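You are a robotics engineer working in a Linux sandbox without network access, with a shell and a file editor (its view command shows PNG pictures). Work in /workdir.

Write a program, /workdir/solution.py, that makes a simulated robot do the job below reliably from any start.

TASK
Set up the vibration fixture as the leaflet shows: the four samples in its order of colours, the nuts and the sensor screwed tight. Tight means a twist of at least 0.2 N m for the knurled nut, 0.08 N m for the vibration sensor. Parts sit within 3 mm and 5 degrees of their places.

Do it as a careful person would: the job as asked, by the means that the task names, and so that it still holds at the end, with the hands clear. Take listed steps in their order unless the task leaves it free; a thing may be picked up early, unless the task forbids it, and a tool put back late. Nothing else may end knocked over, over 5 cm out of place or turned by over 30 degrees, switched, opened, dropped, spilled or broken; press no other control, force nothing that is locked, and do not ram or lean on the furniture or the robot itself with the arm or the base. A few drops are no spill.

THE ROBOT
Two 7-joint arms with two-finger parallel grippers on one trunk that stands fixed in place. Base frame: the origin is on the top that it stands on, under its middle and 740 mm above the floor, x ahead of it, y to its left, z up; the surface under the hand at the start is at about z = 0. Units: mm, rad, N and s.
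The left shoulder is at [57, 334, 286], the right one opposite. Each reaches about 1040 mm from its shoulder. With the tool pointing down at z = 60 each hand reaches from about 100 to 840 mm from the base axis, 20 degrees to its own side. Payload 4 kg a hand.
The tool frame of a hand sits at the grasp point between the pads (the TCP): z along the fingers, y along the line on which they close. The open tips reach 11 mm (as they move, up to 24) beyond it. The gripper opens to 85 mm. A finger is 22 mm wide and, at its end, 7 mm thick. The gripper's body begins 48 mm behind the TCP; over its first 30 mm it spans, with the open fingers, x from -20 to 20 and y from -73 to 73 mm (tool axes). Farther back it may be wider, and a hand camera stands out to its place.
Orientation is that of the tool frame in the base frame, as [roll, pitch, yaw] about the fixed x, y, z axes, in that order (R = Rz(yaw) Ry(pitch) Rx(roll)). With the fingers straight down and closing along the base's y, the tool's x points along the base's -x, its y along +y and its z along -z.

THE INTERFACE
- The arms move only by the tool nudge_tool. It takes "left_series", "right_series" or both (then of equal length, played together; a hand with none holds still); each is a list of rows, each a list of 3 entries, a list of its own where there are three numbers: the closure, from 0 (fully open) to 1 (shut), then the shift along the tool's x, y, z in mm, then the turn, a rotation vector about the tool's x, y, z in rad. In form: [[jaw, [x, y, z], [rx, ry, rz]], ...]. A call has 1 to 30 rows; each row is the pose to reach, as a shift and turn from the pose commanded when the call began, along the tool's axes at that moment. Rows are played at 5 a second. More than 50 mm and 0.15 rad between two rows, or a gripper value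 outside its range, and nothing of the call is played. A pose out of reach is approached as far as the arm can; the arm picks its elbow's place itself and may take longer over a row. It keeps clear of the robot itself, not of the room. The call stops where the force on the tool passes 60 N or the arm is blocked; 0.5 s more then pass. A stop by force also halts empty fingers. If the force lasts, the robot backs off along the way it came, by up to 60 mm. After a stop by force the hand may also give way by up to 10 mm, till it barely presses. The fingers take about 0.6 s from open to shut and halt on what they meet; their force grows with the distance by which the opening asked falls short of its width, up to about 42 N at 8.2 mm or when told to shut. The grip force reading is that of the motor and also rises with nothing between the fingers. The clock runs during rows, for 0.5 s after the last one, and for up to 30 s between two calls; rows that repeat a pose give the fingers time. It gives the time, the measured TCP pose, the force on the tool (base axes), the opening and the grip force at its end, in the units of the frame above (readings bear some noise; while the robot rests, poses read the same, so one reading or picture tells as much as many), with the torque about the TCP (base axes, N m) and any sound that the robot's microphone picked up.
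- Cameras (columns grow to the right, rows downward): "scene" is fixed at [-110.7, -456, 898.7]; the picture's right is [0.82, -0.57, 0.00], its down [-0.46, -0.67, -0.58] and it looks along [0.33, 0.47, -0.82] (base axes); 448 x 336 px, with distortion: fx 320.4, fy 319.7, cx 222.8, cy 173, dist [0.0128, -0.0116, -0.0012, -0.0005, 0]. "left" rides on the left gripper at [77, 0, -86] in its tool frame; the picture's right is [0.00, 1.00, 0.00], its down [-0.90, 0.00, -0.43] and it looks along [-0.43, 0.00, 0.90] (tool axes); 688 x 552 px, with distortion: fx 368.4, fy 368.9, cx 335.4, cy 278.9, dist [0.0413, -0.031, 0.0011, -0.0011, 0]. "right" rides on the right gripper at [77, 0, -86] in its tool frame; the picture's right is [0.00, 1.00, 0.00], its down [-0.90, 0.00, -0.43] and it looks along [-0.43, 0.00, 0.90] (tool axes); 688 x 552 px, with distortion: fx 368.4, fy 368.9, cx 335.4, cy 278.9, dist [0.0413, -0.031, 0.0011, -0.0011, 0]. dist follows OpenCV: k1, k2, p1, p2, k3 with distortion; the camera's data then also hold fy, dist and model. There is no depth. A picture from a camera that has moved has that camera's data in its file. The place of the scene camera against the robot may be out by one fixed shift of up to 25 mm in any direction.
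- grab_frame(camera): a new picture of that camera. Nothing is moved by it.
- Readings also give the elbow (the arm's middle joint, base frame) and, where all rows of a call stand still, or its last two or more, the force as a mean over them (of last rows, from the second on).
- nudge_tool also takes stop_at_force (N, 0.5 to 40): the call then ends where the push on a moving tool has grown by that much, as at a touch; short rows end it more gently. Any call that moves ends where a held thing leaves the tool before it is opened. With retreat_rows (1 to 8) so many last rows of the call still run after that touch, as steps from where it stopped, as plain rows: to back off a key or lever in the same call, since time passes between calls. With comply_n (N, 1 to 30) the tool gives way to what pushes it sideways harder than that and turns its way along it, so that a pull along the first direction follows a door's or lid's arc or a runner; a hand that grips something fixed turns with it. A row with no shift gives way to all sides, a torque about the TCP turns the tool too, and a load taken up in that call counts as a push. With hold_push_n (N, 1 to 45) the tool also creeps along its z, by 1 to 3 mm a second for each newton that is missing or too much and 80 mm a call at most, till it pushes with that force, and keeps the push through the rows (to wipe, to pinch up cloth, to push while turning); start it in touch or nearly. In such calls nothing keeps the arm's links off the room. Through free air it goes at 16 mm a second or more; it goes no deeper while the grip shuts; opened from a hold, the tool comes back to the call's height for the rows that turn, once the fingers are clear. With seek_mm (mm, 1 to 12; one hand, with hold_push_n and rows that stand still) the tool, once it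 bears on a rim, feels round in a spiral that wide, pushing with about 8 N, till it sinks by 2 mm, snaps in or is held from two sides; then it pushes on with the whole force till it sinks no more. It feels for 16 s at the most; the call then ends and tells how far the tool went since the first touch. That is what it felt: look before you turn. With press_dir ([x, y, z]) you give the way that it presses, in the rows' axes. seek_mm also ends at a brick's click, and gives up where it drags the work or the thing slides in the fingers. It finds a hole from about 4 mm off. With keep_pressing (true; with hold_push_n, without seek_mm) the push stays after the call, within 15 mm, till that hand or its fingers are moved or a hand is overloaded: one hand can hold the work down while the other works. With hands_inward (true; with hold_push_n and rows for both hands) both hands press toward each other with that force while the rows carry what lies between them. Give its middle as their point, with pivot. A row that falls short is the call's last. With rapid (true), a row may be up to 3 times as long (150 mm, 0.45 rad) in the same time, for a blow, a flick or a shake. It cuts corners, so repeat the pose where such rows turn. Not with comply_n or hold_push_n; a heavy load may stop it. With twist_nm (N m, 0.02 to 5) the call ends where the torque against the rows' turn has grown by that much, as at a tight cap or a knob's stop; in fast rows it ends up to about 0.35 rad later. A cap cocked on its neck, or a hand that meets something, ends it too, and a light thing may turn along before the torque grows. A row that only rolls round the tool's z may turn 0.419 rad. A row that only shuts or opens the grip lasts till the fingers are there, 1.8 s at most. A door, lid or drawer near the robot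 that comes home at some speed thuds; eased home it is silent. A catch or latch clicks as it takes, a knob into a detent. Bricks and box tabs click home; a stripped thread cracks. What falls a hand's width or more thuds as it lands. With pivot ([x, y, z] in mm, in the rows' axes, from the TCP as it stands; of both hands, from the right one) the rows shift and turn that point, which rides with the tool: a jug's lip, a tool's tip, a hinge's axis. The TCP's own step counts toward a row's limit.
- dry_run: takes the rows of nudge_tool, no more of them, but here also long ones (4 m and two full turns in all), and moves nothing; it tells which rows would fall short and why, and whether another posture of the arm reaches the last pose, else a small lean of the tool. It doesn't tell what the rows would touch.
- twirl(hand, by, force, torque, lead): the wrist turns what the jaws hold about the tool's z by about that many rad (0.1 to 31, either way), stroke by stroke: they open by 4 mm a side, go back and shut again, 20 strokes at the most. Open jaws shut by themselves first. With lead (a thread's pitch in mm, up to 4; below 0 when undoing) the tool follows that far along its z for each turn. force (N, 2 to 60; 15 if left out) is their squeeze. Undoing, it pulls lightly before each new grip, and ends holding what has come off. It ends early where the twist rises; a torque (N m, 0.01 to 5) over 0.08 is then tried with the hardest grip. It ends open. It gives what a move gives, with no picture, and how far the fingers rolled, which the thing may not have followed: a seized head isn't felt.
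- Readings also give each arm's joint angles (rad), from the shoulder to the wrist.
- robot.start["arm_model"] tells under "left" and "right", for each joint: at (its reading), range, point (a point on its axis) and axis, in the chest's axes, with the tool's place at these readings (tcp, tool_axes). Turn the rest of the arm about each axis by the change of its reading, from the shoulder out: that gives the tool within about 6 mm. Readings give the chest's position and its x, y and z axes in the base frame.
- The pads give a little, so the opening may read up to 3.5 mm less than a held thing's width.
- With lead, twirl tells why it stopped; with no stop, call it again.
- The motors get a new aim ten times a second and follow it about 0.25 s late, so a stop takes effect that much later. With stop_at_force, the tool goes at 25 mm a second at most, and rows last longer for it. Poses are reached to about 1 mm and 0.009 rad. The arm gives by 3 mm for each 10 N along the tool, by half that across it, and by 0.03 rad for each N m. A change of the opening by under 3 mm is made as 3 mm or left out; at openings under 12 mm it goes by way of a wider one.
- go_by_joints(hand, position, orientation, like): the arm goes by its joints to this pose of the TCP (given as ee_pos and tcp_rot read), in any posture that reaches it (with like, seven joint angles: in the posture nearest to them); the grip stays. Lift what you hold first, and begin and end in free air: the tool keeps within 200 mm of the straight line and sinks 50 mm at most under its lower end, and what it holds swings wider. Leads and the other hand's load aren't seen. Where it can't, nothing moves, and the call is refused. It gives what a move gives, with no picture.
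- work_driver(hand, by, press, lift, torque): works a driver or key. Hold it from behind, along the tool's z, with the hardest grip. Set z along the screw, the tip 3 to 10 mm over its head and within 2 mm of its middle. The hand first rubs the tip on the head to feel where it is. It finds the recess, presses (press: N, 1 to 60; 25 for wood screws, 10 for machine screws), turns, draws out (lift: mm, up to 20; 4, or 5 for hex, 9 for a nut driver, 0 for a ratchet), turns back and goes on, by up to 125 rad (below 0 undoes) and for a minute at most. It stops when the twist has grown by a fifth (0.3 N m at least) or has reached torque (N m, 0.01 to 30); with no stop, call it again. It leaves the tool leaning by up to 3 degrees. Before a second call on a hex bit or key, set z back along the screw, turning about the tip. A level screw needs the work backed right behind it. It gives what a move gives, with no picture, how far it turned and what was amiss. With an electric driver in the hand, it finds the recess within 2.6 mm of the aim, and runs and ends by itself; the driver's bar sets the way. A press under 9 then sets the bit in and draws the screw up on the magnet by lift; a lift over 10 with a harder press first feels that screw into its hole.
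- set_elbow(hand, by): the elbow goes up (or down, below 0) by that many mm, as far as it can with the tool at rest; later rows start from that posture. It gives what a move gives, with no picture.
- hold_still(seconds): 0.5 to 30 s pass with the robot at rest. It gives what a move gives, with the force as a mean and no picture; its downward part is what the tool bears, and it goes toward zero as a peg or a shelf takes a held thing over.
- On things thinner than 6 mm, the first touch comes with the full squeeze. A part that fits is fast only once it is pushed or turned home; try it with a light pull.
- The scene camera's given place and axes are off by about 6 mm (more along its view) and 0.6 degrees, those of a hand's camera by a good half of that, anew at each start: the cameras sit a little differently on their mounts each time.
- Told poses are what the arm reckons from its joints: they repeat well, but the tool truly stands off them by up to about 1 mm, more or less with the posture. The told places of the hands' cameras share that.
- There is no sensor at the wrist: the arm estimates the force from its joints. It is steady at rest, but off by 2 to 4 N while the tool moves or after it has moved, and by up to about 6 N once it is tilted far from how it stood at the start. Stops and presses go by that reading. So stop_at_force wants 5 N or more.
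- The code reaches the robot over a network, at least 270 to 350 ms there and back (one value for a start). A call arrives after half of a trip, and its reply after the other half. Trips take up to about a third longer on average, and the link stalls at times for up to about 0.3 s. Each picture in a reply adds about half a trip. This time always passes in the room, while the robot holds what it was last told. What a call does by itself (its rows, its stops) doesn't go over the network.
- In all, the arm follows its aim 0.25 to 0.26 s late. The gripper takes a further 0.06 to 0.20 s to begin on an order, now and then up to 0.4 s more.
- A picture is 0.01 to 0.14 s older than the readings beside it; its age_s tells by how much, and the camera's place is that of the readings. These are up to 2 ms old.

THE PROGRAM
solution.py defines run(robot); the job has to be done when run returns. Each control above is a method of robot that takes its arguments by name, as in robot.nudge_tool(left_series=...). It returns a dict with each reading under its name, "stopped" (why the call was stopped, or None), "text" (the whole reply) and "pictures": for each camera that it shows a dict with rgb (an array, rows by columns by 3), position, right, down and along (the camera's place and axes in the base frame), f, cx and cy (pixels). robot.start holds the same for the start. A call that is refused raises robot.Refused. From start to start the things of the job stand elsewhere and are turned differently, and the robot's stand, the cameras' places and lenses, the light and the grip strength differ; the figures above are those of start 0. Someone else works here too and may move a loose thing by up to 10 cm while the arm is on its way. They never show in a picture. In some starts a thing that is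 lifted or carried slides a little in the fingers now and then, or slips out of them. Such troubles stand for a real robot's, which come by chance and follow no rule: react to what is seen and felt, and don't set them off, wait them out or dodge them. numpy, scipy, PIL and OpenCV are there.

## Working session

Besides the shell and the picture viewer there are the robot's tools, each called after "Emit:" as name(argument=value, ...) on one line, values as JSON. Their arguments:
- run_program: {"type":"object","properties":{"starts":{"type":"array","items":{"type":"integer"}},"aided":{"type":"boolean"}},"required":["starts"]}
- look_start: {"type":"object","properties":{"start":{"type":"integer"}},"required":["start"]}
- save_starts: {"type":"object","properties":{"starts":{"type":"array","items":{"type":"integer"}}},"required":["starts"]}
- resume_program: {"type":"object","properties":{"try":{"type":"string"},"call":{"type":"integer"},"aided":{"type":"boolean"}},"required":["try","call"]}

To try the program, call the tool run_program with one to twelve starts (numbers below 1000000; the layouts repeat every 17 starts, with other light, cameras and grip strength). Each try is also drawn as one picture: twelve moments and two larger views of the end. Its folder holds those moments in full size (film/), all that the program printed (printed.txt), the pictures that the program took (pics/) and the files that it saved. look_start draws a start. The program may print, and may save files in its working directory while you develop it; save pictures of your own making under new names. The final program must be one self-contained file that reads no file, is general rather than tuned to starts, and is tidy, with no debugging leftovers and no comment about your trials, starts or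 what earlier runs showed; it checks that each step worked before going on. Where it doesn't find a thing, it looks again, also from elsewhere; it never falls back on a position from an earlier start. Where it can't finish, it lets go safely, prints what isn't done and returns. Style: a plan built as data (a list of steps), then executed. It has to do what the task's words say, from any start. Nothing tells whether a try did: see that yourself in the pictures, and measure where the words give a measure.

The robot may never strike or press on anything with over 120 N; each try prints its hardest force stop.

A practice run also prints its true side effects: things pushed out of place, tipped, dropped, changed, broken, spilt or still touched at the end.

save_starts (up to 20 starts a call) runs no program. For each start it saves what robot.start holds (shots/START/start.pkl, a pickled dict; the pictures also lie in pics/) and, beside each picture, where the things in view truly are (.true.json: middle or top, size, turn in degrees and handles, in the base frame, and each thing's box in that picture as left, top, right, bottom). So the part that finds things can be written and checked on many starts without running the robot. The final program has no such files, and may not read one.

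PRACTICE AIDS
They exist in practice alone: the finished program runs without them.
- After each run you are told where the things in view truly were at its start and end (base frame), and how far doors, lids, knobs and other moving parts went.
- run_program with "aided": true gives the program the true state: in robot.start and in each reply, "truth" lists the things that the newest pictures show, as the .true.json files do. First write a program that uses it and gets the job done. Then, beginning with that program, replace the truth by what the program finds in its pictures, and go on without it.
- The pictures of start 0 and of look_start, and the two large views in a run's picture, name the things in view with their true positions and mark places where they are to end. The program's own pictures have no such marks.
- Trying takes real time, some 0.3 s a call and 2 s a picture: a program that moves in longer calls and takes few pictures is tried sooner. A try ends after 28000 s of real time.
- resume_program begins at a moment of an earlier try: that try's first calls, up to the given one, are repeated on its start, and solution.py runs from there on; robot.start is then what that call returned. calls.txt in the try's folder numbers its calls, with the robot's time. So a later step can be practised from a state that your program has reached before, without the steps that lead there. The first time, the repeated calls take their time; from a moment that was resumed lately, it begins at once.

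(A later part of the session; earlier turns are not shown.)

```bash
cd /workdir && cat dev/src/e_arm.py dev/src/f_parts.py
```

```text
# ---------------------------------------------------------------------------------------------
# Moving the arms
# ---------------------------------------------------------------------------------------------

SIGHT_LINE = np.array((-np.sin(0.28), 0, np.cos(0.28)))
HIGH = 410.0


class Arm:
    """One arm with its gripper and camera."""

    def __init__(self, cell, side):
        self.cell, self.side = cell, side
        self.closure = 0.0
        self.mount, self.table_colour, self.tool_from_camera = np.eye(4), None, []
        self.load = self.grip = self.hold = None
        self.aim = self.tool
        self.rest = shift(290, 720 * SIDE[side], HIGH) @ pointing_down(2.0 * SIDE[side])

    def read(self, name):
        return np.array(self.cell.reading[f"{self.side}_{name}"])

    @property
    def tool(self):
        return frame(self.read("ee_pos"), Rotation.from_euler("xyz", self.read("tcp_rot")).as_rotvec())

    @property
    def opening(self):
        return float(self.read("grip_width"))

    @property
    def other(self):
        return self.cell.arms["right" if self.side == "left" else "left"]

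    def links(self, at_rest=False):
        """The moving links as obstacles: as they stand, or as they would at rest."""
        tool = self.rest if at_rest else self.tool
        elbow = postures(self.side, tool[None])[1][0, len(SWIVELS) // 2] if at_rest else self.read("elbow")
        wrist, palm, tips = apply(tool, [(0, 0, -WRIST_TO_TCP), (0, 0, -120), (0, 0, -50)])
        return [rod(shoulder(self.side), elbow, 55), rod(elbow, wrist, 50), rod(wrist, palm, 50), rod(palm, tips, 90)]

    def robot_around(self, at_rest=True):
        """The parts of the robot that this arm's hand has to keep clear of."""
        return MAST + column("left") + column("right") + self.other.links(at_rest)

    def postures(self, tools, at_rest=True):
        robot = MAST[2:] + column(self.other.side) + self.other.links(at_rest)
        return rated_postures(self.side, tools, robot, self.cell.walls())

    def strain(self, tools):
        return self.postures(tools)[0].min(1)

    def balls(self):
        """The hand and what it holds, as balls in the tool frame."""
        centres, radii = hand_balls(min(self.opening, FULL_OPENING))
        if self.load is None:
            return centres, radii
        points = apply(self.hold, self.load.shape.skin)
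        return np.vstack((centres, points)), np.r_[radii, np.full(len(points), 3.0)]

    # Rows

    def rows(self, poses):
        relative = inv(self.aim) @ poses
        rows, previous = [], np.zeros(3)
        for offset, turn in zip(origin(relative), turn_of(relative)):
            other_way = turn * (1 - 2 * PI / max(norm(turn), 1e-9))
            previous = min(turn, other_way, key=lambda choice: norm(choice - previous))
            rows.append([self.closure, offset.tolist(), previous.tolist()])
        return {f"{self.side}_series": rows}

    def reaches(self, poses):
        picked = np.unique(np.linspace(len(poses) - 1, 0, 30).round().astype(int))
        return "would fall short" not in self.cell.call("dry_run", **self.rows(poses[picked]))["text"]

    def play(self, poses, **options):
        """Plays the poses and tells whether a touch or a twist that was asked for has ended them.
        Rows count from the commanded pose, `aim`."""
        for first in range(0, len(poses), 22):
            piece = poses[first:first + 22]
            reply = self.cell.call("nudge_tool", **self.rows(piece), **options)
            stopped, miss = reply["stopped"] or "", gap(piece[-1], self.tool)[0]
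            self.aim = self.tool if stopped or miss > 3 else piece[-1]
            if "asked" in stopped:
                return True
            if stopped:
                raise Trouble(f"the {self.side} arm {stopped}")
            if miss > 3 and "out of reach" in reply["text"]:
                raise NoWay(f"the {self.side} arm fell short")
        return False

    def line(self, *goals, step=30.0, **options):
        return self.play(glide(self.aim, *goals, step=step), **options)

    def skill(self, control, **arguments):
        reply = self.cell.call(control, hand=self.side, **arguments)
        self.aim = self.tool
        return reply

    def set_opening(self, opening):
        self.closure = float(np.clip(1 - opening / FULL_OPENING, 0, 1))
        self.cell.call("nudge_tool", **self.rows(np.array([self.aim] * 2)))

    def feel_for_hole(self):
        """Presses straight down, and feels round in a spiral till what the hand holds sinks in."""
        self.cell.call("nudge_tool", **self.rows(np.array([self.aim] * 2)), hold_push_n=8, seek_mm=4,
                       press_dir=(-self.aim[2, :3]).tolist())
        self.aim = self.tool

    # Postures

    @property
    def flipped(self):
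        """Whether the shoulder has turned over, which leaves the upper arm little room to roll."""
        return abs(self.read("joint angles")[2]) > 1.9

    def ease_elbow(self):
        """Raises the elbow if it has sunk to one side without need."""
        (strain,), _ = self.postures(self.tool[None], at_rest=False)
        joints, elbow = (values[0, strain.argmin()] for values in postures(self.side, self.tool[None])[:2])
        sunk, rolled = elbow[2] - self.read("elbow")[2], abs(joints[2] - self.read("joint angles")[2])
        if np.isfinite(strain.min()) and not self.flipped and (sunk > 30 or sunk > 0 and rolled > 0.7):
            with suppress(Trouble):
                self.skill("set_elbow", by=float(sunk + 5))

    def rolls(self, tools):
        """The last joint's angle for each of these poses, with the elbow on top."""
        return postures(self.side, tools)[0][:, len(SWIVELS) // 2, 6]

    def roll_to(self, tools):
        return np.abs(self.rolls(tools) - self.rolls(self.tool[None]))

    # Routes

    def route_choices(self, goal):
        """Lists of stations to the goal: direct, over the top or by the usual detours, and then by random ones."""
        start = station(self.tool)
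        short = station(goal, start[3])
        ends = [short, short - (0, 0, 0, np.copysign(2 * PI, short[3] - start[3]), 0, 0)]
        top = max(start[2], short[2])
        heights = [top] + [height for height in (150, 200, 270, 350, HIGH) if height > top + 20]
        detours = ((250, 0), (380, 0), (430, 250), (430, -250), (540, 330 * SIDE[self.side]))

        def over(end, height, detour=None):
            rise, fall = np.r_[start[:2], height, start[3:]], np.r_[end[:2], height, end[3:]]
            middle = [] if detour is None else [np.r_[detour, height, (start[3:] + end[3:]) / 2]]
            return [start, rise, *middle, fall, end]

        yield ([[start, end] for end in ends] + [over(end, height) for end in ends for height in heights]
               + [over(end, height, detour) for end in ends for height in heights[:4] for detour in detours])
        for spread in (1, 1, 2, 2, 3, 3):
            choices = []
            for end in ends * 20:
                shares = np.sort(RANDOM.random((2, 1)), axis=0)
                scatter = RANDOM.normal(0, spread, (2, 6)) * (70, 70, 50, 0.3, 0.12, 0.12) + (30, 0, 60, 0, 0, 0)
                choices.append([start, *(start + shares * (end - start) + scatter), end])
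            yield choices

    def routes(self, goal):
        """Clear ways to the goal, the easiest first."""
        centres, radii = self.balls()
        things = self.cell.obstacles() + self.robot_around(at_rest=False)
        ends = apply(np.array([self.tool, goal]), centres)
        room_wanted = min(20.0, clearance(ends, radii, things).min() - 2)
        height_wanted = min(60.0, (ends[..., 2] - radii).min() - 2)

        def rating(stations, poses):
            strain = strain_along(*self.postures(poses, at_rest=False), self.read("joint angles")[6])
            balls = apply(through(stations, 15.0), centres)
            clear = (strain < 5000 and (balls[..., 2] - radii).min() >= height_wanted
                     and clearance(balls, radii, things).min() >= room_wanted)
            return len(poses) + 2 * (strain % 1000) + 30 * (strain // 1000) if clear else np.inf

        for choices in self.route_choices(goal):
            ways = [through(stations, 30.0 if self.load else 45.0) for stations in choices]
            ratings, rated, given = np.array([len(poses) for poses in ways], float), set(), 0
            while given < 4 and np.isfinite(ratings.min()):
                index = ratings.argmin()
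                if index in rated:
                    ratings[index], given = np.inf, given + 1
                    yield ways[index]
                else:
                    ratings[index] = rating(choices[index], ways[index])
                    rated.add(index)

    def follow_route(self, goal, *onward):
        self.ease_elbow()
        for poses in itertools.islice(self.routes(goal), 8):
            if self.reaches(np.concatenate((poses, glide(goal, *onward))) if onward else poses):
                with suppress(NoWay):
                    self.play(poses)
                    self.ease_elbow()
                    return True
                break
        return False

    def start_afresh(self):
        """Goes high up before the shoulder, and there by the joints into the arm's usual posture."""
        for x, y in ((380, 290), (430, 150), (330, 420)):
            gates = shift(x, y * SIDE[self.side], HIGH) @ round_about(12) @ pointing_down()
            if any(self.follow_route(gate) for gate in gates[np.argsort(self.roll_to(gates) + abs(self.rolls(gates)))[:2]]):
                goal = shift(470, 230 * SIDE[self.side], HIGH + 20) @ pointing_down(1.7 * SIDE[self.side])
                with suppress(Trouble):
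                    return self.skill("go_by_joints", position=origin(goal).tolist(),
                                      orientation=Rotation.from_matrix(goal[:3, :3]).as_euler("xyz").tolist(),
                                      like=postures(self.side, goal[None])[0][0, len(SWIVELS) // 2].tolist())

    def travel(self, goal, *onward):
        """Brings the tool to the goal, in a posture from which it reaches the onward poses too."""
        if goal is not self.rest:
            self.other.park()
            self.cell.working = self
        if not self.flipped and self.follow_route(goal, *onward) and not self.flipped:
            return
        self.start_afresh()
        if not self.follow_route(goal, *onward):
            raise NoWay(f"the {self.side} hand finds no way to {origin(goal).round()}")

    def rise(self, height):
        """Straight up, as far as the arm can; gently at first, in case the hand is caught."""
        with suppress(NoWay):
            if origin(self.tool)[2] < min(height, 125) and self.line(shift(z=14) @ self.aim, step=5.0, stop_at_force=15):
                raise Trouble(f"the {self.side} hand is caught")
            if origin(self.tool)[2] < height:
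                self.line(shift(z=height - origin(self.aim)[2]) @ self.aim, step=20.0)

    @property
    def parked(self):
        return gap(self.tool, self.rest)[0] < 20

    def park(self):
        if not self.parked:
            self.travel(self.rest)

    # Looking

    def view_choices(self, point, distance, along):
        """Tool poses from which the camera sees the point, best along the given line, and their costs."""
        turns = np.array([pointing_down(yaw, pitch, roll) for yaw in np.arange(12) * PI / 6
                          for pitch in (-0.55, -0.28, 0, 0.3, 0.6) for roll in (-0.4, 0, 0.4)])
        sight = turns[:, :3, :3] @ SIGHT_LINE
        eyes = point - distance * sight
        tools = frame(eyes - turns[:, :3, :3] @ CAMERA_AT) @ turns
        centres, radii = self.balls()
        balls = apply(tools, centres)
        around = self.robot_around()
        cost = self.strain(tools) + 6 * (1 - sight @ along) + 3 * (1 + turns[:, 2, 2])
        cost += 0.3 * self.roll_to(tools)
        for corner in ((0, 0, 0), (25, 25, 0), (25, -25, 0), (-25, 25, 0), (-25, -25, 0)):
            cost += 2.0 * hidden(point + corner + (0, 0, 5), eyes, around + self.cell.screens())
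        cost[clearance(balls, radii, around + self.cell.obstacles()) < 20] = np.inf
        cost[(balls[..., 2] - radii).min(1) < 45] = np.inf
        return tools, cost

    def look(self):
        """Takes a picture. The camera's told place is steadier than the tool's, so the tool's is taken from it."""
        picture = self.cell.call("grab_frame", camera=self.side)["pictures"][self.side]
        self.tool_from_camera.append(inv(told_camera(picture)) @ self.tool)
        self.aim = told_camera(picture) @ mean_pose(np.array(self.tool_from_camera))
        return View(picture, self, self.aim, self.opening, self.robot_around(at_rest=False) + self.links()[:2])


# ---------------------------------------------------------------------------------------------
# The parts
# ---------------------------------------------------------------------------------------------

@dataclass(eq=False)
class Grip:
    hold: np.ndarray            # the part's pose in the tool frame
    width: float
    cost: float
    fits: bool                  # the other grips serve only to turn the part or bring it to a better place


@dataclass(eq=False)
class Part:
    name: str
    shape: Shape
    look: str                   # the material that gives it away
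    rests: list                 # the ways in which it can lie on the table, the usual one first
    likes: np.ndarray           # the turns that leave it the same
    grips: list
    seen_as: Shape = None       # its shape together with what it stands in
    slack: float = 6.0          # how far it may slide in the fingers and still be fitted
    pose: np.ndarray = None     # None while it is lost or in a hand
    last_seen: np.ndarray = None
    doubtful: bool = False
    handled: bool = False       # if so, it may have come to lie in any way
    fitted: bool = False
    failed: list = field(default_factory=list)      # the tool poses in which it could not be taken

    def __post_init__(self):
        self.seen_as = self.seen_as or self.shape

    def boxes(self):
        return placed(self.pose, self.seen_as.boxes)

    def lose(self):
        self.pose, self.last_seen, self.fitted = None, origin(self.pose), False

    def turns(self, rest):
        """Turns about the vertical, close enough to find the part, till it looks the same again."""
        upright = sum((rest @ like @ inv(rest))[2, 2] > 0.99 for like in self.likes)
        radius = norm(self.shape.corners @ rest[:2, :3].T, axis=1).max()
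        return np.arange(0, 2 * PI / upright, min(10 / radius, 0.5))


def lying(shape, *turns):
    return [shift(z=-apply(turn, shape.corners)[:, 2].min()) @ turn for turn in turns]


def both(first, second):
    return (first[:, None] @ second).reshape(-1, 4, 4)


def from_above(width, floor, pitches, at=0.0, turn=np.eye(4), cost=0.0, fits=False, roll=0.0):
    """Grips across y on the part, turned so, with the finger tips at x = `at` and down to z = `floor`."""
    tips = [about(x=roll) @ shift(at + 5 * np.sin(pitch), 0, floor + 11 * abs(np.sin(pitch))) @ pointing_down(0, pitch)
            for pitch in pitches]
    return [Grip(shift(z=tip_reach(width)) @ inv(tip) @ turn, width, cost + pitch ** 2 + 3 * abs(roll), fits)
            for tip, pitch in zip(tips, pitches)]


ASIDE = about(z=PI / 2)
SLANTS = (-0.8, -0.55, -0.3, 0.3, 0.55, 0.8)


def pinches(shape, rest, turns, floor=2.5, places=(0,)):
    """Grips that serve to fetch a part that lies so out of an awkward place, in each of these directions."""
    grips = []
    for turn, at in itertools.product(turns, places):
        pose = about(z=turn) @ rest
        across = apply(pose, shape.corners)[:, 1]
        grips += from_above(np.ptp(across), floor, (-0.6, -0.3, 0, 0.3, 0.6), at,
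                            shift(y=-(across.min() + across.max()) / 2) @ pose, cost=3)
    return grips


def beam_grips(floor):
    """With the hand leaning a little, its camera sees the hole at the near end."""
    return (from_above(22, floor, [-0.25], fits=True) + from_above(22, floor, [-0.45], cost=1, fits=True)
            + from_above(22, floor, (-0.7, 0, 0.3, 0.6))
            + [grip for at in (-42, 42) for grip in from_above(22, floor, (-0.4, 0, 0.4), at, cost=2)])


def saddle():
    rests = lying(SADDLE, about(), about(x=PI / 2), about(x=PI))
    return Part("saddle", SADDLE, "black", rests, round_about(2), beam_grips(-7))


def bar():
    rests = lying(BAR, about(), about(x=PI / 2))
    return Part("bar", BAR, "gold", rests, both(round_about(2), round_about(2, (1, 0, 0))), beam_grips(-4))


def sample(colour):
    shape = sample_shape(colour)
    grips = from_above(27, -6.5, (-0.25, 0, 0.25), fits=True) + from_above(27, -10, (-0.8, -0.5, 0.5, 0.8))
    for end, roll in itertools.product((1, -1), (0, -0.4, 0.4)):
        grips += from_above(18, -6, (-0.3 * end, 0, 0.4 * end), 32 * end, cost=2, roll=roll)
        grips += from_above(18, -8, (-0.6 * end, -0.9 * end), 42 * end, cost=2, roll=roll)
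    return Part(f"{colour} sample", shape, colour, lying(shape, about()),
                both(round_about(2), round_about(8, (1, 0, 0))), grips)


def nut():
    grips = from_above(25.8, -4, [0], fits=True) + from_above(25.8, -5.5, SLANTS)
    grips += from_above(25.8, -5, (-0.8, 0, 0.8), turn=about(x=PI), cost=1)
    rests = lying(NUT, about(), about(y=0.82), LENGTHWISE, about(x=PI))
    return Part("nut", NUT, "steel", rests, round_about(24), grips)


def block():
    steep = (*SLANTS, -1.0, -1.15)
    grips = (from_above(24, -4, (-0.25, 0), fits=True) + from_above(46, -5, (-0.25, 0), turn=ASIDE, cost=1, fits=True)
             + from_above(24, -7.5, steep) + from_above(46, -7.5, steep, turn=ASIDE))
    rests = lying(BLOCK, about(), about(x=PI / 2), LENGTHWISE, about(x=PI - 0.63))
    grips += [grip for rest in rests[1:] for grip in pinches(BLOCK, rest, np.arange(4) * PI / 2)]
    return Part("block", BLOCK, "blue", rests, round_about(2), grips)


def sensor():
    """It is stood up in a slanted grip from the connector's end, and screwed on in a grip along its axis."""
    grips = from_above(18, -3, [0], fits=True)
    for camera_side in round_about(2):
        for lean in (0.6, PI / 4, PI / 2 - 0.6):
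            height = 11 * np.sin(lean) - 7.7
            tips = shift(-height / np.tan(lean), 0, height) @ pointing_down(0, -lean) @ camera_side
            grips.append(Grip(shift(z=tip_reach(18)) @ inv(tips) @ LENGTHWISE, 18, 0.0, False))
        turn = camera_side @ shift(-8.5) @ LENGTHWISE
        grips += from_above(18, -6, (-0.3, 0, 0.3), turn=turn)
        grips += from_above(32.5, -7, (0, *SLANTS), turn=camera_side @ ASIDE @ shift(-3.25) @ LENGTHWISE, cost=2)
        grips += from_above(22, -7, SLANTS, turn=camera_side @ shift(3) @ LENGTHWISE, cost=3)
    rests = lying(SENSOR, LENGTHWISE, about())
    grips += pinches(SENSOR, shift(-3) @ rests[0], (PI / 2 - 0.4, PI / 2 + 0.4, -PI / 2 - 0.4, -PI / 2 + 0.4))
    return Part("sensor", SENSOR, "steel", rests, round_about(6), grips)


def tag():
    """If it has fallen flat, it is stood up in a slanted grip on its side edges."""
    flat = about(x=PI / 2)
    grips = from_above(3, 2, (-0.25, 0), fits=True) + from_above(3, -2, (-0.8, -0.5, 0.3, 0.6), cost=1, fits=True)
    grips += from_above(50, -1.4, (-0.8, -1.0), 14, ASIDE @ flat, cost=1, fits=True)
    rests = [shift(z=30.5), *lying(TAG, flat)]
    grips += pinches(TAG, rests[1], np.arange(4) * PI / 2, 1.1, (-12, 0, 12))
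    return Part("tag", TAG, "yellow", rests, round_about(2), grips, TAG_IN_HOLDER, 12.0)


def all_parts():
    """In the order in which they are told apart: the plainest to see first."""
    return [*map(sample, ("red", "green", "blue")), bar(), bar(), saddle(), saddle(), sample("white"), block(), tag(),
            nut(), nut(), nut(), nut(), sensor()]
```

```bash
cd /workdir && cat dev/src/g_cell.py
```

```text
# ---------------------------------------------------------------------------------------------
# The workplace, as far as it is known
# ---------------------------------------------------------------------------------------------

# In the plate's frame: the table's free top and the partitions round it.
TABLE_AREA = np.array(((-400, -600), (400, 600)))
PARTITIONS = [box((398, -620, -20), (460, 620, 330)), box((135, -900, -20), (185, -598, 330)),
              box((-600, -1500, -20), (460, -650, 300))]
UNSEEN = box((-400, -900, 0), (1200, 900, 345))


class Cell:
    """The robot with what it has seen of the plate, the leaflet and the parts."""

    def __init__(self, robot):
        self.robot, self.reading = robot, robot.start
        self.arms = {side: Arm(self, side) for side in SIDE}
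        self.plate = self.leaflet = self.holder = None
        self.parts = all_parts()
        self.working = None

    def call(self, control, **arguments):
        try:
            reply = getattr(self.robot, control)(**arguments)
        except self.robot.Refused as refusal:
            raise Trouble(f"{control} was refused: {refusal}") from refusal
        if "left_ee_pos" in reply:
            self.reading = reply
        return reply

    def walls(self):
        boxes = [] if self.plate is None else placed(self.plate, PARTITIONS)
        return boxes + ([] if self.leaflet is None else placed(self.leaflet, LEAFLET_STAND))

    def screens(self):
        """The fixed things that may hide a part from the camera."""
        boxes = [] if self.plate is None else placed(self.plate, [*PLATE.boxes, PLATE_RIM])
        return self.walls() + boxes + ([] if self.holder is None else placed(self.holder, HOLDER.boxes))

    def part_boxes(self, but=()):
        return [one for part in self.parts if part not in but and part.pose is not None for one in part.boxes()]

    def obstacles(self, but=()):
        return self.screens() + self.part_boxes(but) + [UNSEEN] * (self.leaflet is None)

    def on_table(self, points, margin=0.0):
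        local = apply(inv(self.plate), points)[..., :2]
        inside = ((local > TABLE_AREA[0] + margin) & (local < TABLE_AREA[1] - margin)).all(-1)
        return (inside & (clearance(points[:, None], 0.0, self.screens()) > 0)
                & (clearance(points[:, None] * (1, 1, 0), 0.0, self.walls()) > 0))

    def table_points(self):
        (front, right), (back, left) = TABLE_AREA
        points = apply(self.plate, np.mgrid[front + 30:back:40, right + 30:left:40, -8:-7].reshape(3, -1).T)
        solid = self.screens() + MAST[:1] + column("left") + column("right")
        return points[clearance(points[:, None], 10.0, solid) > 0]

    def view_of(self, point, distance, arms=None, unlike=(), along=(0, 0, -1)):
        """A picture of the point, by the hand that gets it most easily, from a side not used in `unlike`."""
        choices = []
        for arm in arms or self.arms.values():
            tools, cost = arm.view_choices(point, distance, along)
            for view in unlike:
                if view.arm is arm and norm(view.eye - point) < 2 * distance:
                    cost += 3 * np.exp(-norm(turn_of(inv(view.tool) @ tools), axis=1) ** 2)
            cost += 1.0 * (arm is not self.working)
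            choices += [(cost[index], arm, tools[index]) for index in np.argsort(cost)[:3] if np.isfinite(cost[index])]
        for _, arm, tool in sorted(choices, key=lambda choice: choice[0]):
            with suppress(NoWay):
                arm.travel(tool)
                return arm.look()
        raise NoWay(f"no hand gets a view of {np.round(point)}")

    # Finding the bearings

    def find_plate(self):
        views = []
        for x, y in ((280, 0), (260, -130), (280, 130), (380, 0), (200, 0), (280, 0)):
            view = self.view_of(np.array((x, y, 0.0)), 520, unlike=views)
            views.append(view)
            sight = view.sight(PLATE_TOP)
            for point in patches(view, sight, "grey", PLATE_TOP, 110):
                if 100 < point[0] < 520 and abs(point[1]) < 350:
                    score, pose = best_match(view, sight, PLATE, shift(z=PLATE_TOP), point, np.arange(-6, 7) / 5, 90)
                    pose, support = fit_edges([view], PLATE, pose, (5, 5, 0, 0, 0, 0.04))
                    if score > 0.7 and support > 0.5:
                        self.plate = pose
                        return views
        raise Trouble("the plate is nowhere to be seen")

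    def find_leaflet(self, views):
        for _ in range(5):
            pose, score = leaflet_behind(views[-1], self.plate)
            if score > 0.7:
                self.leaflet = fit_edges(views[-1:], LEAFLET, pose, (4, 6, 0, 0, 0, 0.02))[0]
                return
            views.append(self.view_of(apply(self.plate, [(180, 80, 0)])[0], 520, unlike=views))
        raise Trouble("the leaflet is nowhere to be seen")

    def calibrate_camera(self, arm):
        views, sightings = [], []
        for distance, aside in ((300, 60), (300, -60), (220, 0), (220, 30), (280, -30), (240, 0), (300, 0), (220, 0)):
            view = self.view_of(apply(self.plate, [(-25, aside, 0)])[0], distance, [arm], views)
            views.append(view)
            points, pixels = plate_dots(view, fit_edges([view], PLATE, self.plate, (3, 3, 2, 0, 0, 0.015))[0])
            if len(points) >= 10:
                sightings.append((view, points, pixels))
            if len(sightings) >= 5:
                arm.mount, self.plate, error = calibrate(sightings, self.plate)
                if error < 0.4:
                    return views
        raise Trouble(f"the {arm.side} camera could not be calibrated")

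    def read_leaflet(self, views):
        """The order of the colours, from the leaflet's view from above."""
        for _ in range(5):
            panel = apply(self.leaflet @ LEANING, [(0, PANEL_AT[0], PANEL_AT[1] - 10)])[0]
            views.append(self.view_of(panel, 270, unlike=views[-1:], along=self.leaflet[:3, :3] @ (0.7, 0, -0.7)))
            self.leaflet = fit_edges(views, LEAFLET, self.leaflet, (3, 4, 0, 0, 0, 0.015))[0]
            order = colour_order(views[-1], self.leaflet)
            if order:
                return order
        raise Trouble("the order of the colours can't be read from the leaflet")

    # Finding the parts

    def lost(self):
        held = [arm.load for arm in self.arms.values()]
        return [part for part in self.parts if part.pose is None and part not in held]

    def scan(self, points, distance, views):
        """Adds views, each of the place where most of the points are still unseen, till all are seen."""
        weights = np.ones(len(points))
        nearness = np.exp(-norm(points[:, None] - points, axis=2) ** 2 / (0.35 * distance) ** 2)

        def tick_off(view):
            close = norm(points - view.eye, axis=1) < 1.35 * distance
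            weights[close & view.shows(points, self.screens(), border=25)] *= 0.05

        for view in views:
            tick_off(view)
        while (weights > 0.3).any():
            index = np.argmax(nearness @ np.where(weights > 0.3, weights, 0) * (weights > 0.3))
            with suppress(NoWay):
                views.append(self.view_of(points[index], distance, unlike=views))
                tick_off(views[-1])
            weights[norm(points - points[index], axis=1) < 60] *= 0.25

    def evidence(self, views, part, pose):
        """Fits the part to the nearest views that show it. Gives how sure the find is, and the pose."""
        shape, screens = part.seen_as, self.screens() + self.part_boxes(but=[part])
        skin = apply(pose, shape.skin)
        views = [view for view in views if view.shows(skin, screens).mean() > 0.5]
        views = sorted(views, key=lambda view: norm(view.eye - origin(pose)))[:3]
        if not views:
            return 0.0, pose
        distances = np.array([norm(view.eye - origin(pose)) for view in views])
        turn = 3 / shape.radius * (len(part.turns(pose)) > 1)
        pose, support = fit_edges(views, shape, pose, (3, 3, 0, 0, 0, turn), about(z=heading(pose))[:3, :3], screens)
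        scores = [match(view, view.sight(origin(pose)[2], screens), shape, pose, 2, 0.5)[0] for view in views]
        return (np.average(scores, weights=distances ** -4) + support) / 2 * (support > 0.35), pose

    def finds(self, views, sights, part):
        """The places where the views seem to show such a part, with how sure each is."""
        shape, found = part.seen_as, []
        for rest in part.rests[:None if part.handled else 1]:
            taken = []
            for view, sight in zip(views, sights):
                for point in patches(view, sight, part.look, origin(rest)[2], 22):
                    if self.on_table(point[None], 5)[0] and clearance(point[None], 0.0, taken) > 4:
                        score, pose = best_match(view, sight, shape, rest, point, part.turns(rest), 0.9 * shape.radius)
                        sure, pose = self.evidence(views, part, pose) if score > 0.45 else (0.0, pose)
                        if sure > 0.55 and self.on_table(origin(pose)[None])[0]:
                            found.append((sure, part.name, pose))
                        if sure > 0.75:
                            taken += placed(pose, shape.boxes)
        return found

    def spot(self, views):
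        """Looks for the lost parts in these views. The steel ones look alike, so they vie for the places."""
        for _, group in itertools.groupby(self.lost(), key=lambda part: part.look == "steel" or part.name):
            group = list(group)
            sights = [view.sight(10, self.screens() + self.part_boxes()) for view in views]
            kinds = {part.name: part for part in sorted(group, key=lambda part: part.handled)}
            finds = [find for part in kinds.values() for find in self.finds(views, sights, part)]
            for sure, name, pose in sorted(finds, key=lambda find: -find[0]):
                part = next((part for part in group if part.name == name and part.pose is None), None)
                if part and clearance(apply(pose, part.shape.skin), 0.0, self.part_boxes()) > -3:
                    part.pose, part.doubtful = pose, sure < 0.72

    def search(self, points, distance, views):
        """Looks over these points for the lost parts, and from close by at what it is in doubt about."""
        self.scan(points, distance, views)
        self.spot(views)
        visited = []
        for _ in range(4):
            doubted = [part for part in self.parts if part.pose is not None and part.doubtful
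                       and all(norm(origin(part.pose) - point) > 20 for point in visited)]
            for part in doubted:
                visited.append(origin(part.pose))
                with suppress(NoWay):
                    views.append(self.view_of(origin(part.pose), 130 + 1.4 * max(part.shape.radius, 50)))
            if not doubted:
                break
            for part in doubted:
                part.pose = None
            self.spot(views)
        for part in self.parts:
            part.doubtful = False

    def search_nearby(self, views=()):
        """Looks for the parts that have gone from their places, round where they were."""
        places = [part.last_seen for part in self.lost() if part.last_seen is not None]
        if places:
            points = self.table_points()
            self.search(points[norm(points[:, None] - places, axis=2).min(1) < 135], 330, list(views))
        for part in self.parts:
            part.last_seen = None

    def at_hand(self, name):
        """The loose parts of this kind. If none is known, the table is searched for them."""
        for distance in (440, 320, None):
            parts = [part for part in self.parts if part.name == name and not part.fitted and part.pose is not None]
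            if parts:
                return parts
            if distance:
                self.search(self.table_points(), distance, [])
        for part in self.lost():
            part.handled, part.seen_as = True, part.shape
        raise Trouble(f"no {name} is to be found")

    def review(self, view, target):
        """Takes the target's pose afresh from a close view, and looks whether its neighbours are still there."""
        for part in self.parts:
            if part is target or part.pose is None or part.fitted or gap(part.pose, target.pose)[0] > 220:
                continue
            screens = self.screens() + self.part_boxes(but=[part])
            if view.shows(apply(part.pose, part.seen_as.skin), screens).mean() > 0.8:
                if match(view, view.sight(origin(part.pose)[2], screens), part.seen_as, part.pose, 10)[0] < 0.2:
                    part.lose()
        sight = view.sight(origin(target.pose)[2], self.screens() + self.part_boxes(but=[target]))
        rest = moved_to(target.pose, origin(target.pose) * (0, 0, 1))
        slid = best_match(view, sight, target.seen_as, rest, origin(target.pose), target.turns(rest), 12)[1]
        sure, pose = max((self.evidence([view], target, pose) for pose in (target.pose, slid)), key=lambda one: one[0])
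        if sure > (0.55 if norm(origin(pose) - origin(target.pose)) < 5 else 0.7):
            target.pose = pose
        else:
            target.lose()
```

```bash
cd /workdir && cat dev/src/h_handling.py
```

```text
# ---------------------------------------------------------------------------------------------
# Choosing grips
# ---------------------------------------------------------------------------------------------

Reach = namedtuple("Reach", "cost like opening")
Reach.__doc__ = "How an arm gets at a part in some grip: the turn of the part that it counts on, and how wide it opens."
Move = namedtuple("Move", "cost arm grip stop", defaults=(np.inf, None, None, None))
Move.__doc__ = "A way to take a part, with the pose to put it down in if it can't go to its seat at once."
REGRIP_COST = 6.0


def way_out(tool):
    """From a part on the table: straight up, then back along the fingers."""
    return [tool, shift(z=20) @ tool, shift(z=20) @ tool @ shift(z=-45)]


def reaches(arm, part, pose, grips, way, things, margins):
    """The best Reach for each of the grips in which the arm can follow its way from the part at this pose."""
    things, found = things + arm.robot_around(), {}
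    open_centres, open_radii = hand_balls(FULL_OPENING)
    for grip in grips:
        tools = pose @ part.likes @ inv(grip.hold)
        hands = [hand_balls(grip.width + margin) for margin in margins]
        usable = (tools[:, 2, 2] < -0.38) & ((apply(tools, hands[-1][0])[..., 2] - hands[-1][1]).min(1) > 1)
        if not usable.any():
            continue
        likes, tools = part.likes[usable], tools[usable]
        ways = np.stack(way(tools), 1)
        cost = grip.cost + 0.15 * arm.roll_to(tools) + arm.strain(ways.reshape(-1, 4, 4)).reshape(len(tools), -1).max(1)
        for tool in part.failed:
            near = inv(tool) @ tools
            cost += 4 * ((norm(origin(near), axis=1) < 20) & (norm(turn_of(near), axis=1) < 0.3))
        dense = np.concatenate((ways, (ways[:, 1:] + ways[:, :-1]) / 2), 1)
        when_open = clearance(apply(ways[:, -1], open_centres), open_radii, things, 12.0) - 3
        for extra, (margin, (centres, radii)) in enumerate(zip(margins, hands)):
            balls = apply(dense, centres)
            room = np.minimum(clearance(balls, radii, things, 9.0).min(1), when_open)
            clear = (room > 1.5) & ((balls[..., 2] - radii).min((1, 2)) > 1)
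            total = np.where(clear, cost + extra + 3 * (1 - room / 9) ** 2, np.inf)
            if total.min() < (found[grip].cost if grip in found else np.inf):
                found[grip] = Reach(total.min(), likes[total.argmin()], grip.width + margin)
    return found


def on_table(arm, part, pose, grips):
    return reaches(arm, part, pose, grips, way_out, arm.cell.obstacles(but=[part]), (15, 8))


def at_seat(arm, part, seat):
    """The grips that fit a part are made to pass close by the samples, so these are left out of account."""
    samples = [other for other in arm.cell.parts if other.fitted and "sample" in other.name]
    return reaches(arm, part, arm.cell.plate @ seat.pose, [grip for grip in part.grips if grip.fits], seat.way,
                   arm.cell.obstacles(but=[part, *samples]), (5,))


def cheapest(starts, ends):
    """The best Move between two places, from the arms' reaches at each."""
    return min((Move(starts[arm][grip].cost + ends[arm][grip].cost + 0.7 * (arm is not arm.cell.working), arm, grip)
                for arm in starts for grip in starts[arm] if grip in ends[arm]), key=lambda move: move.cost, default=Move())


def free_poses(cell, part, rests):
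    """For one open place on the table after another, the ways in which the part could lie there."""
    points, things = cell.table_points(), cell.obstacles(but=[part]) + MAST + column("left") + column("right")
    room = clearance(points[:, None], 0.0, things, 200.0)
    cost = norm(points - origin(cell.plate), axis=1) - 4 * room.clip(max=110) + 2 * (190 - points[:, 0]).clip(0)
    cost[(room < 40) | ~cell.on_table(points, part.shape.radius + 60)] = np.inf
    while np.isfinite(cost.min()):
        spot = points[cost.argmin()]
        poses = [shift(*spot[:2]) @ about(z=yaw) @ rest for rest in rests
                 for yaw in part.turns(rest)[::1 + len(part.turns(rest)) // 7]]
        yield [pose for pose in poses if clearance(apply(pose, part.shape.skin), 0.0, things) > 15]
        cost[norm(points - spot, axis=1) < 90] = np.inf


def by_stops(cell, part, starts, ends):
    """The first Move of the best way to the seat on which the part is put down and taken anew, up to three times."""
    grips = {arm: {*sorted(found, key=lambda grip: found[grip].cost)[:4], *ends[arm],
                   *(grip for grip in part.grips if grip.cost < 1 or part.handled and grip.cost < 2)}
             for arm, found in starts.items()}
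    rests = [rest for rest in part.rests if origin(rest)[2] < 30]
    poses, stops, best = [], [], Move()
    for count, more in enumerate(itertools.islice(free_poses(cell, part, rests), 12), 1):
        poses += more
        stops += [{arm: on_table(arm, part, pose, grips[arm]) for arm in starts} for pose in more]
        onward = np.array([cheapest(stop, ends).cost for stop in stops])
        hops = np.array([[cheapest(stop, other).cost for other in stops] for stop in stops]) + REGRIP_COST
        for _ in range(2 * bool(stops)):
            onward = np.minimum(onward, (hops + onward).min(1))
        for pose, stop, rest_of_way in zip(poses, stops, onward):
            move = cheapest(starts, stop)
            if move.cost + REGRIP_COST + rest_of_way < best.cost:
                best = move._replace(cost=move.cost + REGRIP_COST + rest_of_way, stop=pose)
        if count >= 2 and best.cost < 5 * count:
            break
    return best


def next_move(cell, seat):
    """The part to take for this seat, and how."""
    options = []
    for part in cell.at_hand(seat.kind):
        starts = {arm: on_table(arm, part, part.pose, part.grips) for arm in cell.arms.values()}
        ends = {arm: at_seat(arm, part, seat) for arm in starts}
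        if any(starts.values()) and any(ends.values()):
            options.append((cheapest(starts, ends), part, starts, ends))
    for move, part, starts, ends in sorted(options, key=lambda option: option[0].cost):
        if move.cost > REGRIP_COST + 5:
            move = min(move, by_stops(cell, part, starts, ends), key=lambda move: move.cost)
        if move.arm:
            return part, move
    for part in cell.at_hand(seat.kind):
        part.pose = None
    raise NoWay(f"no hand can get at the {seat.kind}")


# ---------------------------------------------------------------------------------------------
# Taking parts and putting them down
# ---------------------------------------------------------------------------------------------

TOUCH = 7.0


def holds(arm, grip):
    return -4.5 < arm.opening - grip.width < 2.5


def look_at_load(arm):
    """Finds how the held part sits in the fingers now, and gives the view. One picture tells the distance poorly,
    so the part is taken either to have kept its height or to have slid straight down."""
    if not holds(arm, arm.grip):
        raise Trouble(f"the {arm.load.name} does not sit in the fingers")
    view = arm.look()
    axes, known = about(z=station(view.tool)[3])[:3, :3], view.tool @ arm.hold
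    fitted = partial(fit_edges, [view], arm.load.shape, axes=axes)
    pose, support = fitted(known, (1.0, 0.5, 0.1, 0.004, 0.02, 0.008))
    slips = [(0, 0), *itertools.product((4, 9), (0, -0.1, 0.1))][:None if support < 0.65 else 1]
    slid, slid_support = max((fitted(moved_to(frame(turn=pitch * axes[:, 1]) @ known, origin(known) - (0, 0, drop)),
                                     (0.2, 0.5, 2.5, 0.004, 0.04, 0.008)) for drop, pitch in slips),
                             key=lambda one: one[1])
    if origin(slid)[2] < origin(known)[2] - 1.5 and slid_support > support - 0.04:
        pose, support = fitted(slid, (1.0, 0.5, 0.1, 0.004, 0.02, 0.008))
    if support < 0.4:
        raise Trouble(f"the {arm.load.name} can't be made out in the fingers")
    arm.hold = inv(view.tool) @ pose
    return view


def approach(arm, part, grip):
    """Brings the hand over the part and makes sure of its pose. Gives the grip's pose and the opening for it."""
    cell = arm.cell
    for _ in range(3):
        reach = on_table(arm, part, part.pose, [grip]).get(grip)
        if reach is None:
            raise Trouble(f"the {part.name} can't be taken as planned")
        low, above, hover = way_out(part.pose @ reach.like @ inv(grip.hold))
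        try:
            arm.travel(hover, above, low)
        except NoWay:
            part.failed.append(low)
            raise
        view, known = arm.look(), cell.lost()
        cell.review(view, part)
        if cell.lost() != known:
            cell.search_nearby([view])
        if part.pose is None:
            break
        tool = min(part.pose @ part.likes @ inv(grip.hold), key=lambda tool: gap(tool, low)[1])
        if gap(tool, low)[0] > 15:
            break
        if gap(tool, low)[1] < 0.3 and gap(arm.tool, hover)[0] < 5:
            return tool, reach.opening
    raise Trouble(f"the {part.name} is no longer where it was")


def take(arm, part, grip):
    tool, opening = approach(arm, part, grip)
    low, above, hover = way_out(tool)
    arm.set_opening(opening)
    blocked = arm.line(hover, above, low, step=5.0, stop_at_force=TOUCH + 3)
    view = arm.look()
    pose, support = fit_edges([view], part.seen_as, part.pose, (1.5, 1.5, 0.2, 0, 0, 0.015))
    offset = origin(inv(view.tool) @ pose) - origin(grip.hold)
    if not blocked and support > 0.45 and norm(offset) < 5:
        arm.set_opening(0)
    if arm.closure < 1 or not holds(arm, grip):
        arm.set_opening(opening)
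        part.failed.append(low)
        part.lose()
        raise Trouble(f"the {part.name} was not between the fingers as it should be")
    if part.seen_as is not part.shape:
        arm.cell.holder, part.seen_as = part.pose, part.shape
    arm.load, arm.grip, arm.hold = part, grip, shift(*offset * (1, 0, 1)) @ grip.hold
    part.pose, part.handled, part.failed = None, True, []
    arm.line(above, hover, step=12.0)
    look_at_load(arm)


def let_go(arm, opening):
    part, arm.load = arm.load, None
    part.pose = arm.tool @ arm.hold
    arm.set_opening(opening)


def back_off(arm):
    """Takes the hand away from whatever it is at, and opens it."""
    if origin(arm.tool)[2] < 125:
        if arm.opening > FULL_OPENING * (1 - arm.closure) + 1.5:
            arm.set_opening(arm.opening + 6)
        _, above, hover = way_out(arm.aim)
        with suppress(NoWay):
            if arm.line(above, step=5.0, stop_at_force=15):
                raise Trouble(f"the {arm.side} hand is caught")
            arm.line(hover, step=12.0)
    if arm.closure:
        arm.set_opening(FULL_OPENING)


def put_down(arm, pose):
    part, grip = arm.load, arm.grip
    reach = on_table(arm, part, pose, [grip]).get(grip)
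    if reach is None:
        raise NoWay(f"the {part.name} can't be put down as planned")
    arm.travel(*way_out(pose @ reach.like @ inv(arm.hold))[::-1])
    with suppress(Trouble):
        look_at_load(arm)
    low, above, hover = way_out(pose @ reach.like @ inv(arm.hold))
    arm.line(hover, above, shift(z=-2) @ low, step=5.0, stop_at_force=TOUCH)
    let_go(arm, reach.opening)
    part.pose = pose
    back_off(arm)


def put_aside(arm):
    """Puts the held part down on the first open place where that can be done, if there is one."""
    part = arm.load
    for rests in (part.rests[:1], part.rests[1:]):
        for poses in itertools.islice(free_poses(arm.cell, part, [rest for rest in rests if origin(rest)[2] < 30]), 8):
            found = [(reach.cost, pose) for pose in poses for reach in on_table(arm, part, pose, [arm.grip]).values()]
            if found:
                with suppress(NoWay):
                    return put_down(arm, min(found, key=lambda one: one[0])[1])


def fetch(cell, seat):
    """Gets a part for the seat into a hand, in a grip in which it can be fitted. Gives the arm."""
    for arm in cell.arms.values():
        if arm.load is not None:
            if not arm.grip.fits:
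                raise NoWay(f"there is no place to put the {arm.load.name} down")
            return arm
    for _ in range(4):
        if any(part.last_seen is not None for part in cell.lost()):
            cell.search_nearby()
        part, move = next_move(cell, seat)
        take(move.arm, part, move.grip)
        if move.stop is None:
            return move.arm
        put_down(move.arm, move.stop)
    raise Trouble(f"the {seat.kind} does not come into a good grip")


def recover(cell):
    """After a mishap: takes the hands clear, and empties them if that can be done."""
    for arm in cell.arms.values():
        if arm.load is not None:
            arm.set_opening(0)
            if arm.opening < 1.5:
                arm.load.last_seen, arm.load = origin(arm.tool @ arm.hold), None
            else:
                arm.rise(130)
                put_aside(arm)
        if arm is cell.working and arm.load is None:
            back_off(arm)
```

```bash
cd /workdir && cat dev/src/i_job.py
```

```text
# ---------------------------------------------------------------------------------------------
# Fitting parts
# ---------------------------------------------------------------------------------------------

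@dataclass(eq=False)
class Seat:
    """A part's place on the fixture."""
    kind: str
    pose: np.ndarray            # in the plate's frame
    depth: float                # how far above its place the part first meets the fixture
    pitch: float = 0.0          # of its thread
    torque: float = 0.0
    base: "Seat" = None         # the part that it sits on, if that is a better guide than the plate
    part: Part = None

    def way(self, tool):
        """The poses that the tool goes through, from the seat outwards."""
        turned_on = [tool @ about(z=angle) for angle in (1.6, 0.8) if self.pitch]
        return [*turned_on, tool, shift(z=self.depth + 20) @ tool]


def seat_in(view, seat):
    """The seat's pose as this very picture shows it."""
    arm, cell = view.arm, view.arm.cell
    screens = [] if arm.load is None else placed(view.tool @ arm.hold, arm.load.shape.boxes)
    base = seat.base and seat.base.part
    plate, support = fit_edges([view], PLATE, cell.plate, (1.2, 1.2, 0.6, 0.003, 0.003, 0.008), cell.plate[:3, :3],
                               screens + cell.part_boxes())
    plate = plate if support > 0.4 else cell.plate
    if base:
        pose, support = fit_edges([view], base.shape, plate @ seat.base.pose, (0.4, 0.4, 0.1, 0, 0, 0.02),
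                                  screens=screens + cell.part_boxes(but=[base]))
        plate = pose @ inv(seat.base.pose) if support > 0.4 else plate
    return plate @ seat.pose


def offset_from_seat(view, seat, guess, spread):
    """Finds the seat's part near `guess`, a pose relative to the seat. Gives the seat's pose and that offset."""
    cell, home = view.arm.cell, seat_in(view, seat)
    pose, support = fit_edges([view], seat.part.shape, home @ guess, spread, home[:3, :3],
                              cell.screens() + cell.part_boxes(but=[seat.part]))
    if support < 0.4:
        raise Trouble(f"the {seat.kind} can't be seen in its place")
    return home, inv(home) @ pose


def line_up(arm, seat, like):
    """Brings the held part just over its seat. Gives the tool's pose with the part at home."""
    for attempt in range(4):
        home = seat_in(look_at_load(arm), seat) @ like @ inv(arm.hold)
        distance, angle = gap(arm.hold, arm.grip.hold)
        if distance > arm.load.slack or angle > 0.2:
            raise Trouble(f"the {seat.kind} has slid in the fingers")
        error = (origin(home) - origin(arm.aim))[:2]
        arm.line(shift(z=seat.depth + 3) @ home, step=8.0)
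        if attempt and norm(error) < 1:
            break
    return home


def bring(cell, seat):
    """Brings a part to just over the seat. Gives the arm, and the turn of the part that it counts on."""
    arm = fetch(cell, seat)
    like = at_seat(arm, arm.load, seat)[arm.grip].like
    arm.travel(*seat.way(cell.plate @ seat.pose @ like @ inv(arm.hold))[::-1])
    return arm, like


def leave(arm):
    """Takes the open hand up from a seat. Gives its view of it."""
    arm.rise(135)
    arm.set_opening(FULL_OPENING)
    return arm.look()


def confirm(cell, seat, views):
    """Makes sure that the part is in its seat, if need be by more looks. If it is not, it counts as lost."""
    part = seat.part
    guess = inv(cell.plate @ seat.pose) @ part.pose
    for index in range(3):
        if index == len(views):
            views.append(cell.view_of(origin(part.pose), 200, unlike=views))
        with suppress(Trouble):
            _, offset = offset_from_seat(views[index], seat, guess, (1.5, 1.5, 0.7, 0.01, 0.01, 0.01))
            distance, angle = gap(guess, offset)
            if distance < 2.8 and angle < 0.08:
                part.fitted = True
                return
    part.lose()
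    seat.part = None
    raise Trouble(f"the {seat.kind} is not in its place")


def put_in(cell, seat):
    if seat.part:
        return confirm(cell, seat, [])
    arm, like = bring(cell, seat)
    for attempt in range(5):
        home = line_up(arm, seat, like)
        arm.line(shift(z=seat.depth - 3) @ home, shift(z=-2.5) @ home, step=3.0, stop_at_force=TOUCH)
        if attempt and origin(arm.tool)[2] - origin(home)[2] >= 4:
            arm.feel_for_hole()
        if origin(arm.tool)[2] - origin(home)[2] < 4:
            break
        arm.line(shift(z=seat.depth + 8) @ home, step=5.0, stop_at_force=15)
    else:
        raise Trouble(f"the {seat.kind} does not go home")
    seat.part = arm.load
    let_go(arm, arm.grip.width + 5)
    seat.part.pose = cell.plate @ seat.pose @ like
    confirm(cell, seat, [leave(arm)])


# ---------------------------------------------------------------------------------------------
# Screwing
# ---------------------------------------------------------------------------------------------

class Screwing:
    """A hand at a threaded part. Heights are above the seat; angles count clockwise from the hand's first pose."""

    def __init__(self, arm, seat, part, home, height):
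        self.arm, self.seat, self.height, self.angle = arm, seat, height, 0.0
        self.axis, self.hold = origin(home), next(grip for grip in part.grips if grip.fits)
        self.yaw = station(arm.aim)[3]
        angles = np.arange(-22, 23) * 0.2
        tools = np.array([self.tool(angle, 0) for angle in angles])
        centres, radii = hand_balls(self.hold.width + 9)
        around = [other for other in arm.cell.parts if other.fitted] + [part]
        things = arm.cell.walls() + arm.cell.part_boxes(but=around) + arm.robot_around(at_rest=False)
        rolls = np.unwrap(postures(arm.side, tools)[0][:, len(SWIVELS) // 2, 6])
        rolls += arm.read("joint angles")[6] - rolls[22]
        barred = angles[(clearance(apply(tools, centres), radii, things) < 6) | (np.abs(rolls) > 2.3)]
        self.last = min(barred[barred > 0], default=4.6) - 0.2
        self.first = max(max(barred[barred < 0], default=-4.6) + 0.2, self.last - 4.2)

    def tool(self, angle, height):
        above = height + origin(inv(self.hold.hold))[2]
        return shift(*self.axis) @ shift(z=above) @ pointing_down(self.yaw - angle)

    def roll(self, angle, sink=0.0, **options):
        count = int(abs(angle) / 0.38) + 1
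        shares = np.r_[np.arange(1, count + 1) / count, 1][:, None]
        stopped = self.arm.play(self.arm.aim @ frame(shares * (0, 0, sink), shares * (0, 0, angle)), **options)
        self.follow(self.angle + angle / (1 + stopped))
        return stopped

    def follow(self, about_here):
        self.angle = about_here + wrap(self.yaw - station(self.arm.aim)[3] - about_here)

    def measure(self):
        home, offset = offset_from_seat(self.arm.look(), self.seat, shift(z=self.height), (0.1, 0.1, 1.5, 0, 0, 0))
        self.axis, self.height = origin(home), origin(offset)[2]
        self.seat.part.pose = self.arm.cell.plate @ self.seat.pose @ shift(z=self.height)

    def wind_back(self):
        """Opens, turns back, and sets the hand by the part as the camera shows it now."""
        self.arm.set_opening(self.hold.width + 9)
        self.roll(self.first - self.angle)
        self.arm.ease_elbow()
        self.measure()
        if gap(self.arm.aim, self.tool(self.angle, self.height))[0] > 0.7:
            self.arm.line(self.tool(self.angle, self.height))

    def run_down(self, gap_left):
        stopped = False
        for _ in range(20):
            self.wind_back()
            if self.height < (2.5 if stopped else gap_left + 0.2):
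                return
            sink = min(self.height - gap_left, (self.last - self.angle) * self.seat.pitch / (2 * PI))
            self.arm.set_opening(self.hold.width - 3)
            stopped = self.roll(2 * PI * sink / self.seat.pitch, sink, twist_nm=0.5)
            self.height -= sink
        raise Trouble(f"the {self.seat.kind} does not run down its thread")

    def twist(self, torque):
        """Turns on by one stroke. Tells whether the twist rose to this torque."""
        reply = self.arm.skill("twirl", by=min(self.last - self.first, 3.0), force=20, torque=torque,
                               lead=self.seat.pitch)
        self.follow(self.first + 1.5)
        return "torque asked" in reply["text"]


def start_thread(cell, seat):
    arm, like = bring(cell, seat)
    for _ in range(4):
        home = line_up(arm, seat, like)
        arm.line(shift(z=seat.depth - 5) @ home, step=1.5, stop_at_force=TOUCH)
        hand = Screwing(arm, seat, arm.load, home @ arm.hold, seat.depth)
        hand.roll(hand.last, hold_push_n=TOUCH)
        hand.height = origin(arm.tool)[2] - origin(home)[2]
        if hand.height < seat.depth - 1.8 or arm.line(shift(z=10) @ arm.aim, step=1.5, stop_at_force=TOUCH + 3):
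            seat.part = arm.load
            let_go(arm, arm.grip.width + 9)
            return hand
        hand.roll(-hand.angle)
    raise Trouble(f"the {seat.kind} does not take its thread")


def reach_for(cell, seat):
    """Brings an open hand round the part that is on this thread."""
    part = seat.part
    found = {arm: at_seat(arm, part, seat) for arm in cell.arms.values()}
    _, arm, grip, _ = cheapest(found, found)
    if arm is None:
        raise NoWay(f"no hand can get at the {seat.kind}")
    height = origin(inv(cell.plate @ seat.pose) @ part.pose)[2]
    tool = cell.plate @ seat.pose @ shift(z=height) @ found[arm][grip].like @ inv(grip.hold)
    arm.travel(shift(z=35) @ tool, tool)
    arm.set_opening(grip.width + 12)
    hand = Screwing(arm, seat, part, cell.plate @ seat.pose, height)
    hand.measure()
    if arm.line(hand.tool(0, hand.height + 20), hand.tool(0, hand.height), step=5.0, stop_at_force=TOUCH + 3):
        raise Trouble(f"the fingers met something on their way to the {seat.kind}")
    return hand


def screw_on(cell, seat):
    """Starts the part on its thread and runs it down to just short of its seat."""
    hand = reach_for(cell, seat) if seat.part else start_thread(cell, seat)
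    hand.run_down(0.6)
    seat.part.fitted = True
    leave(hand.arm)


def tighten(cell, seat):
    """The arm feels a twist only roughly, so the part has to stand well over its torque twice in a row.
    If the fingers keep slipping on the seated part before that, a smaller margin will do."""
    hand, stood, idle = reach_for(cell, seat), 0, 0
    hand.wind_back()
    for _ in range(12):
        before = hand.height
        stood = stood + 1 if hand.twist(1.25 * seat.torque + 0.08 if idle < 2 else seat.torque + 0.06) else 0
        hand.wind_back()
        idle = idle + 1 if before - hand.height < 0.25 * seat.pitch else 0
        if stood >= 2 and idle and hand.height < 1:
            return leave(hand.arm)
    raise Trouble(f"the {seat.kind} does not come tight on its seat")


# ---------------------------------------------------------------------------------------------
# The job
# ---------------------------------------------------------------------------------------------

TRIES = 8


def plan(colours):
    """The leaflet's steps, each an action and the seat that it is about. A bar rocks on the samples,
    so both of its nuts are run down before either is tightened."""
    rows = (STUD_U, -STUD_U)
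    saddles = [Seat("saddle", shift(u, 0, 10) @ ASIDE, STUD_TOP) for u in rows]
    samples = [Seat(f"{colour} sample", shift(0, v, 22.7), 22) for colour, v in zip(colours, VEES)]
    bars = [Seat("bar", shift(u, 0, 37.7) @ ASIDE, STUD_TOP - 31.7) for u in rows]
    nuts = [Seat("nut", shift(u, v, 51.0), STUD_TOP - 43.5, pitch=1.25, torque=0.2) for u, v in STUDS]
    block_seat = Seat("block", shift(*BLOCK_AT, 10) @ ASIDE, 12)
    sensor_seat = Seat("sensor", shift(*BLOCK_AT, 32.6), 7.4, pitch=0.8, torque=0.08, base=block_seat)
    tag_seat = Seat("tag", shift(*SLOT_AT, 22.5) @ ASIDE, 15)
    return [*((put_in, seat) for seat in saddles + samples + bars),
            *((screw_on, seat) for seat in nuts),
            *((tighten, seat) for seat in nuts),
            (put_in, block_seat), (screw_on, sensor_seat), (tighten, sensor_seat), (put_in, tag_seat)]


def get_bearings(cell):
    """Finds the plate, calibrates the cameras, reads the leaflet and finds the parts. Gives the colours' order."""
    for arm in cell.arms.values():
        arm.rise(385)
    views = cell.find_plate()
    cell.find_leaflet(views)
    for arm in sorted(cell.arms.values(), key=lambda arm: arm.parked):
        views += cell.calibrate_camera(arm)
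    colours = cell.read_leaflet(views)
    cell.search(cell.table_points(), 440, views)
    return colours


def persist(cell, action, *arguments):
    """Does something, clearing up and starting it anew after each mishap."""
    for attempt in range(TRIES):
        try:
            if attempt:
                recover(cell)
            return action(cell, *arguments)
        except Trouble as trouble:
            print(f"Mishap: {trouble}")
    raise Trouble(f"{TRIES} tries have failed")


def stand_clear(cell):
    """Lets go of whatever is held and takes the hands away."""
    with suppress(Trouble):
        recover(cell)
    for arm in cell.arms.values():
        with suppress(Trouble):
            if arm.load is not None:
                arm.line(shift(z=-origin(arm.aim)[2]) @ arm.aim, step=5.0, stop_at_force=TOUCH)
                let_go(arm, arm.opening + 8)
                back_off(arm)
            arm.park()


def run(robot):
    cell, steps = Cell(robot), None
    try:
        steps = plan(persist(cell, get_bearings))
        while steps:
            persist(cell, *steps[0])
            steps.pop(0)
        print("The fixture is set up.")
    except Trouble as trouble:
        left = "everything" if steps is None else ", ".join(f"{action.__name__} {seat.kind}" for action, seat in steps)
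        print(f"Given up, as {trouble}. Not done: {left}.")
    stand_clear(cell)
```

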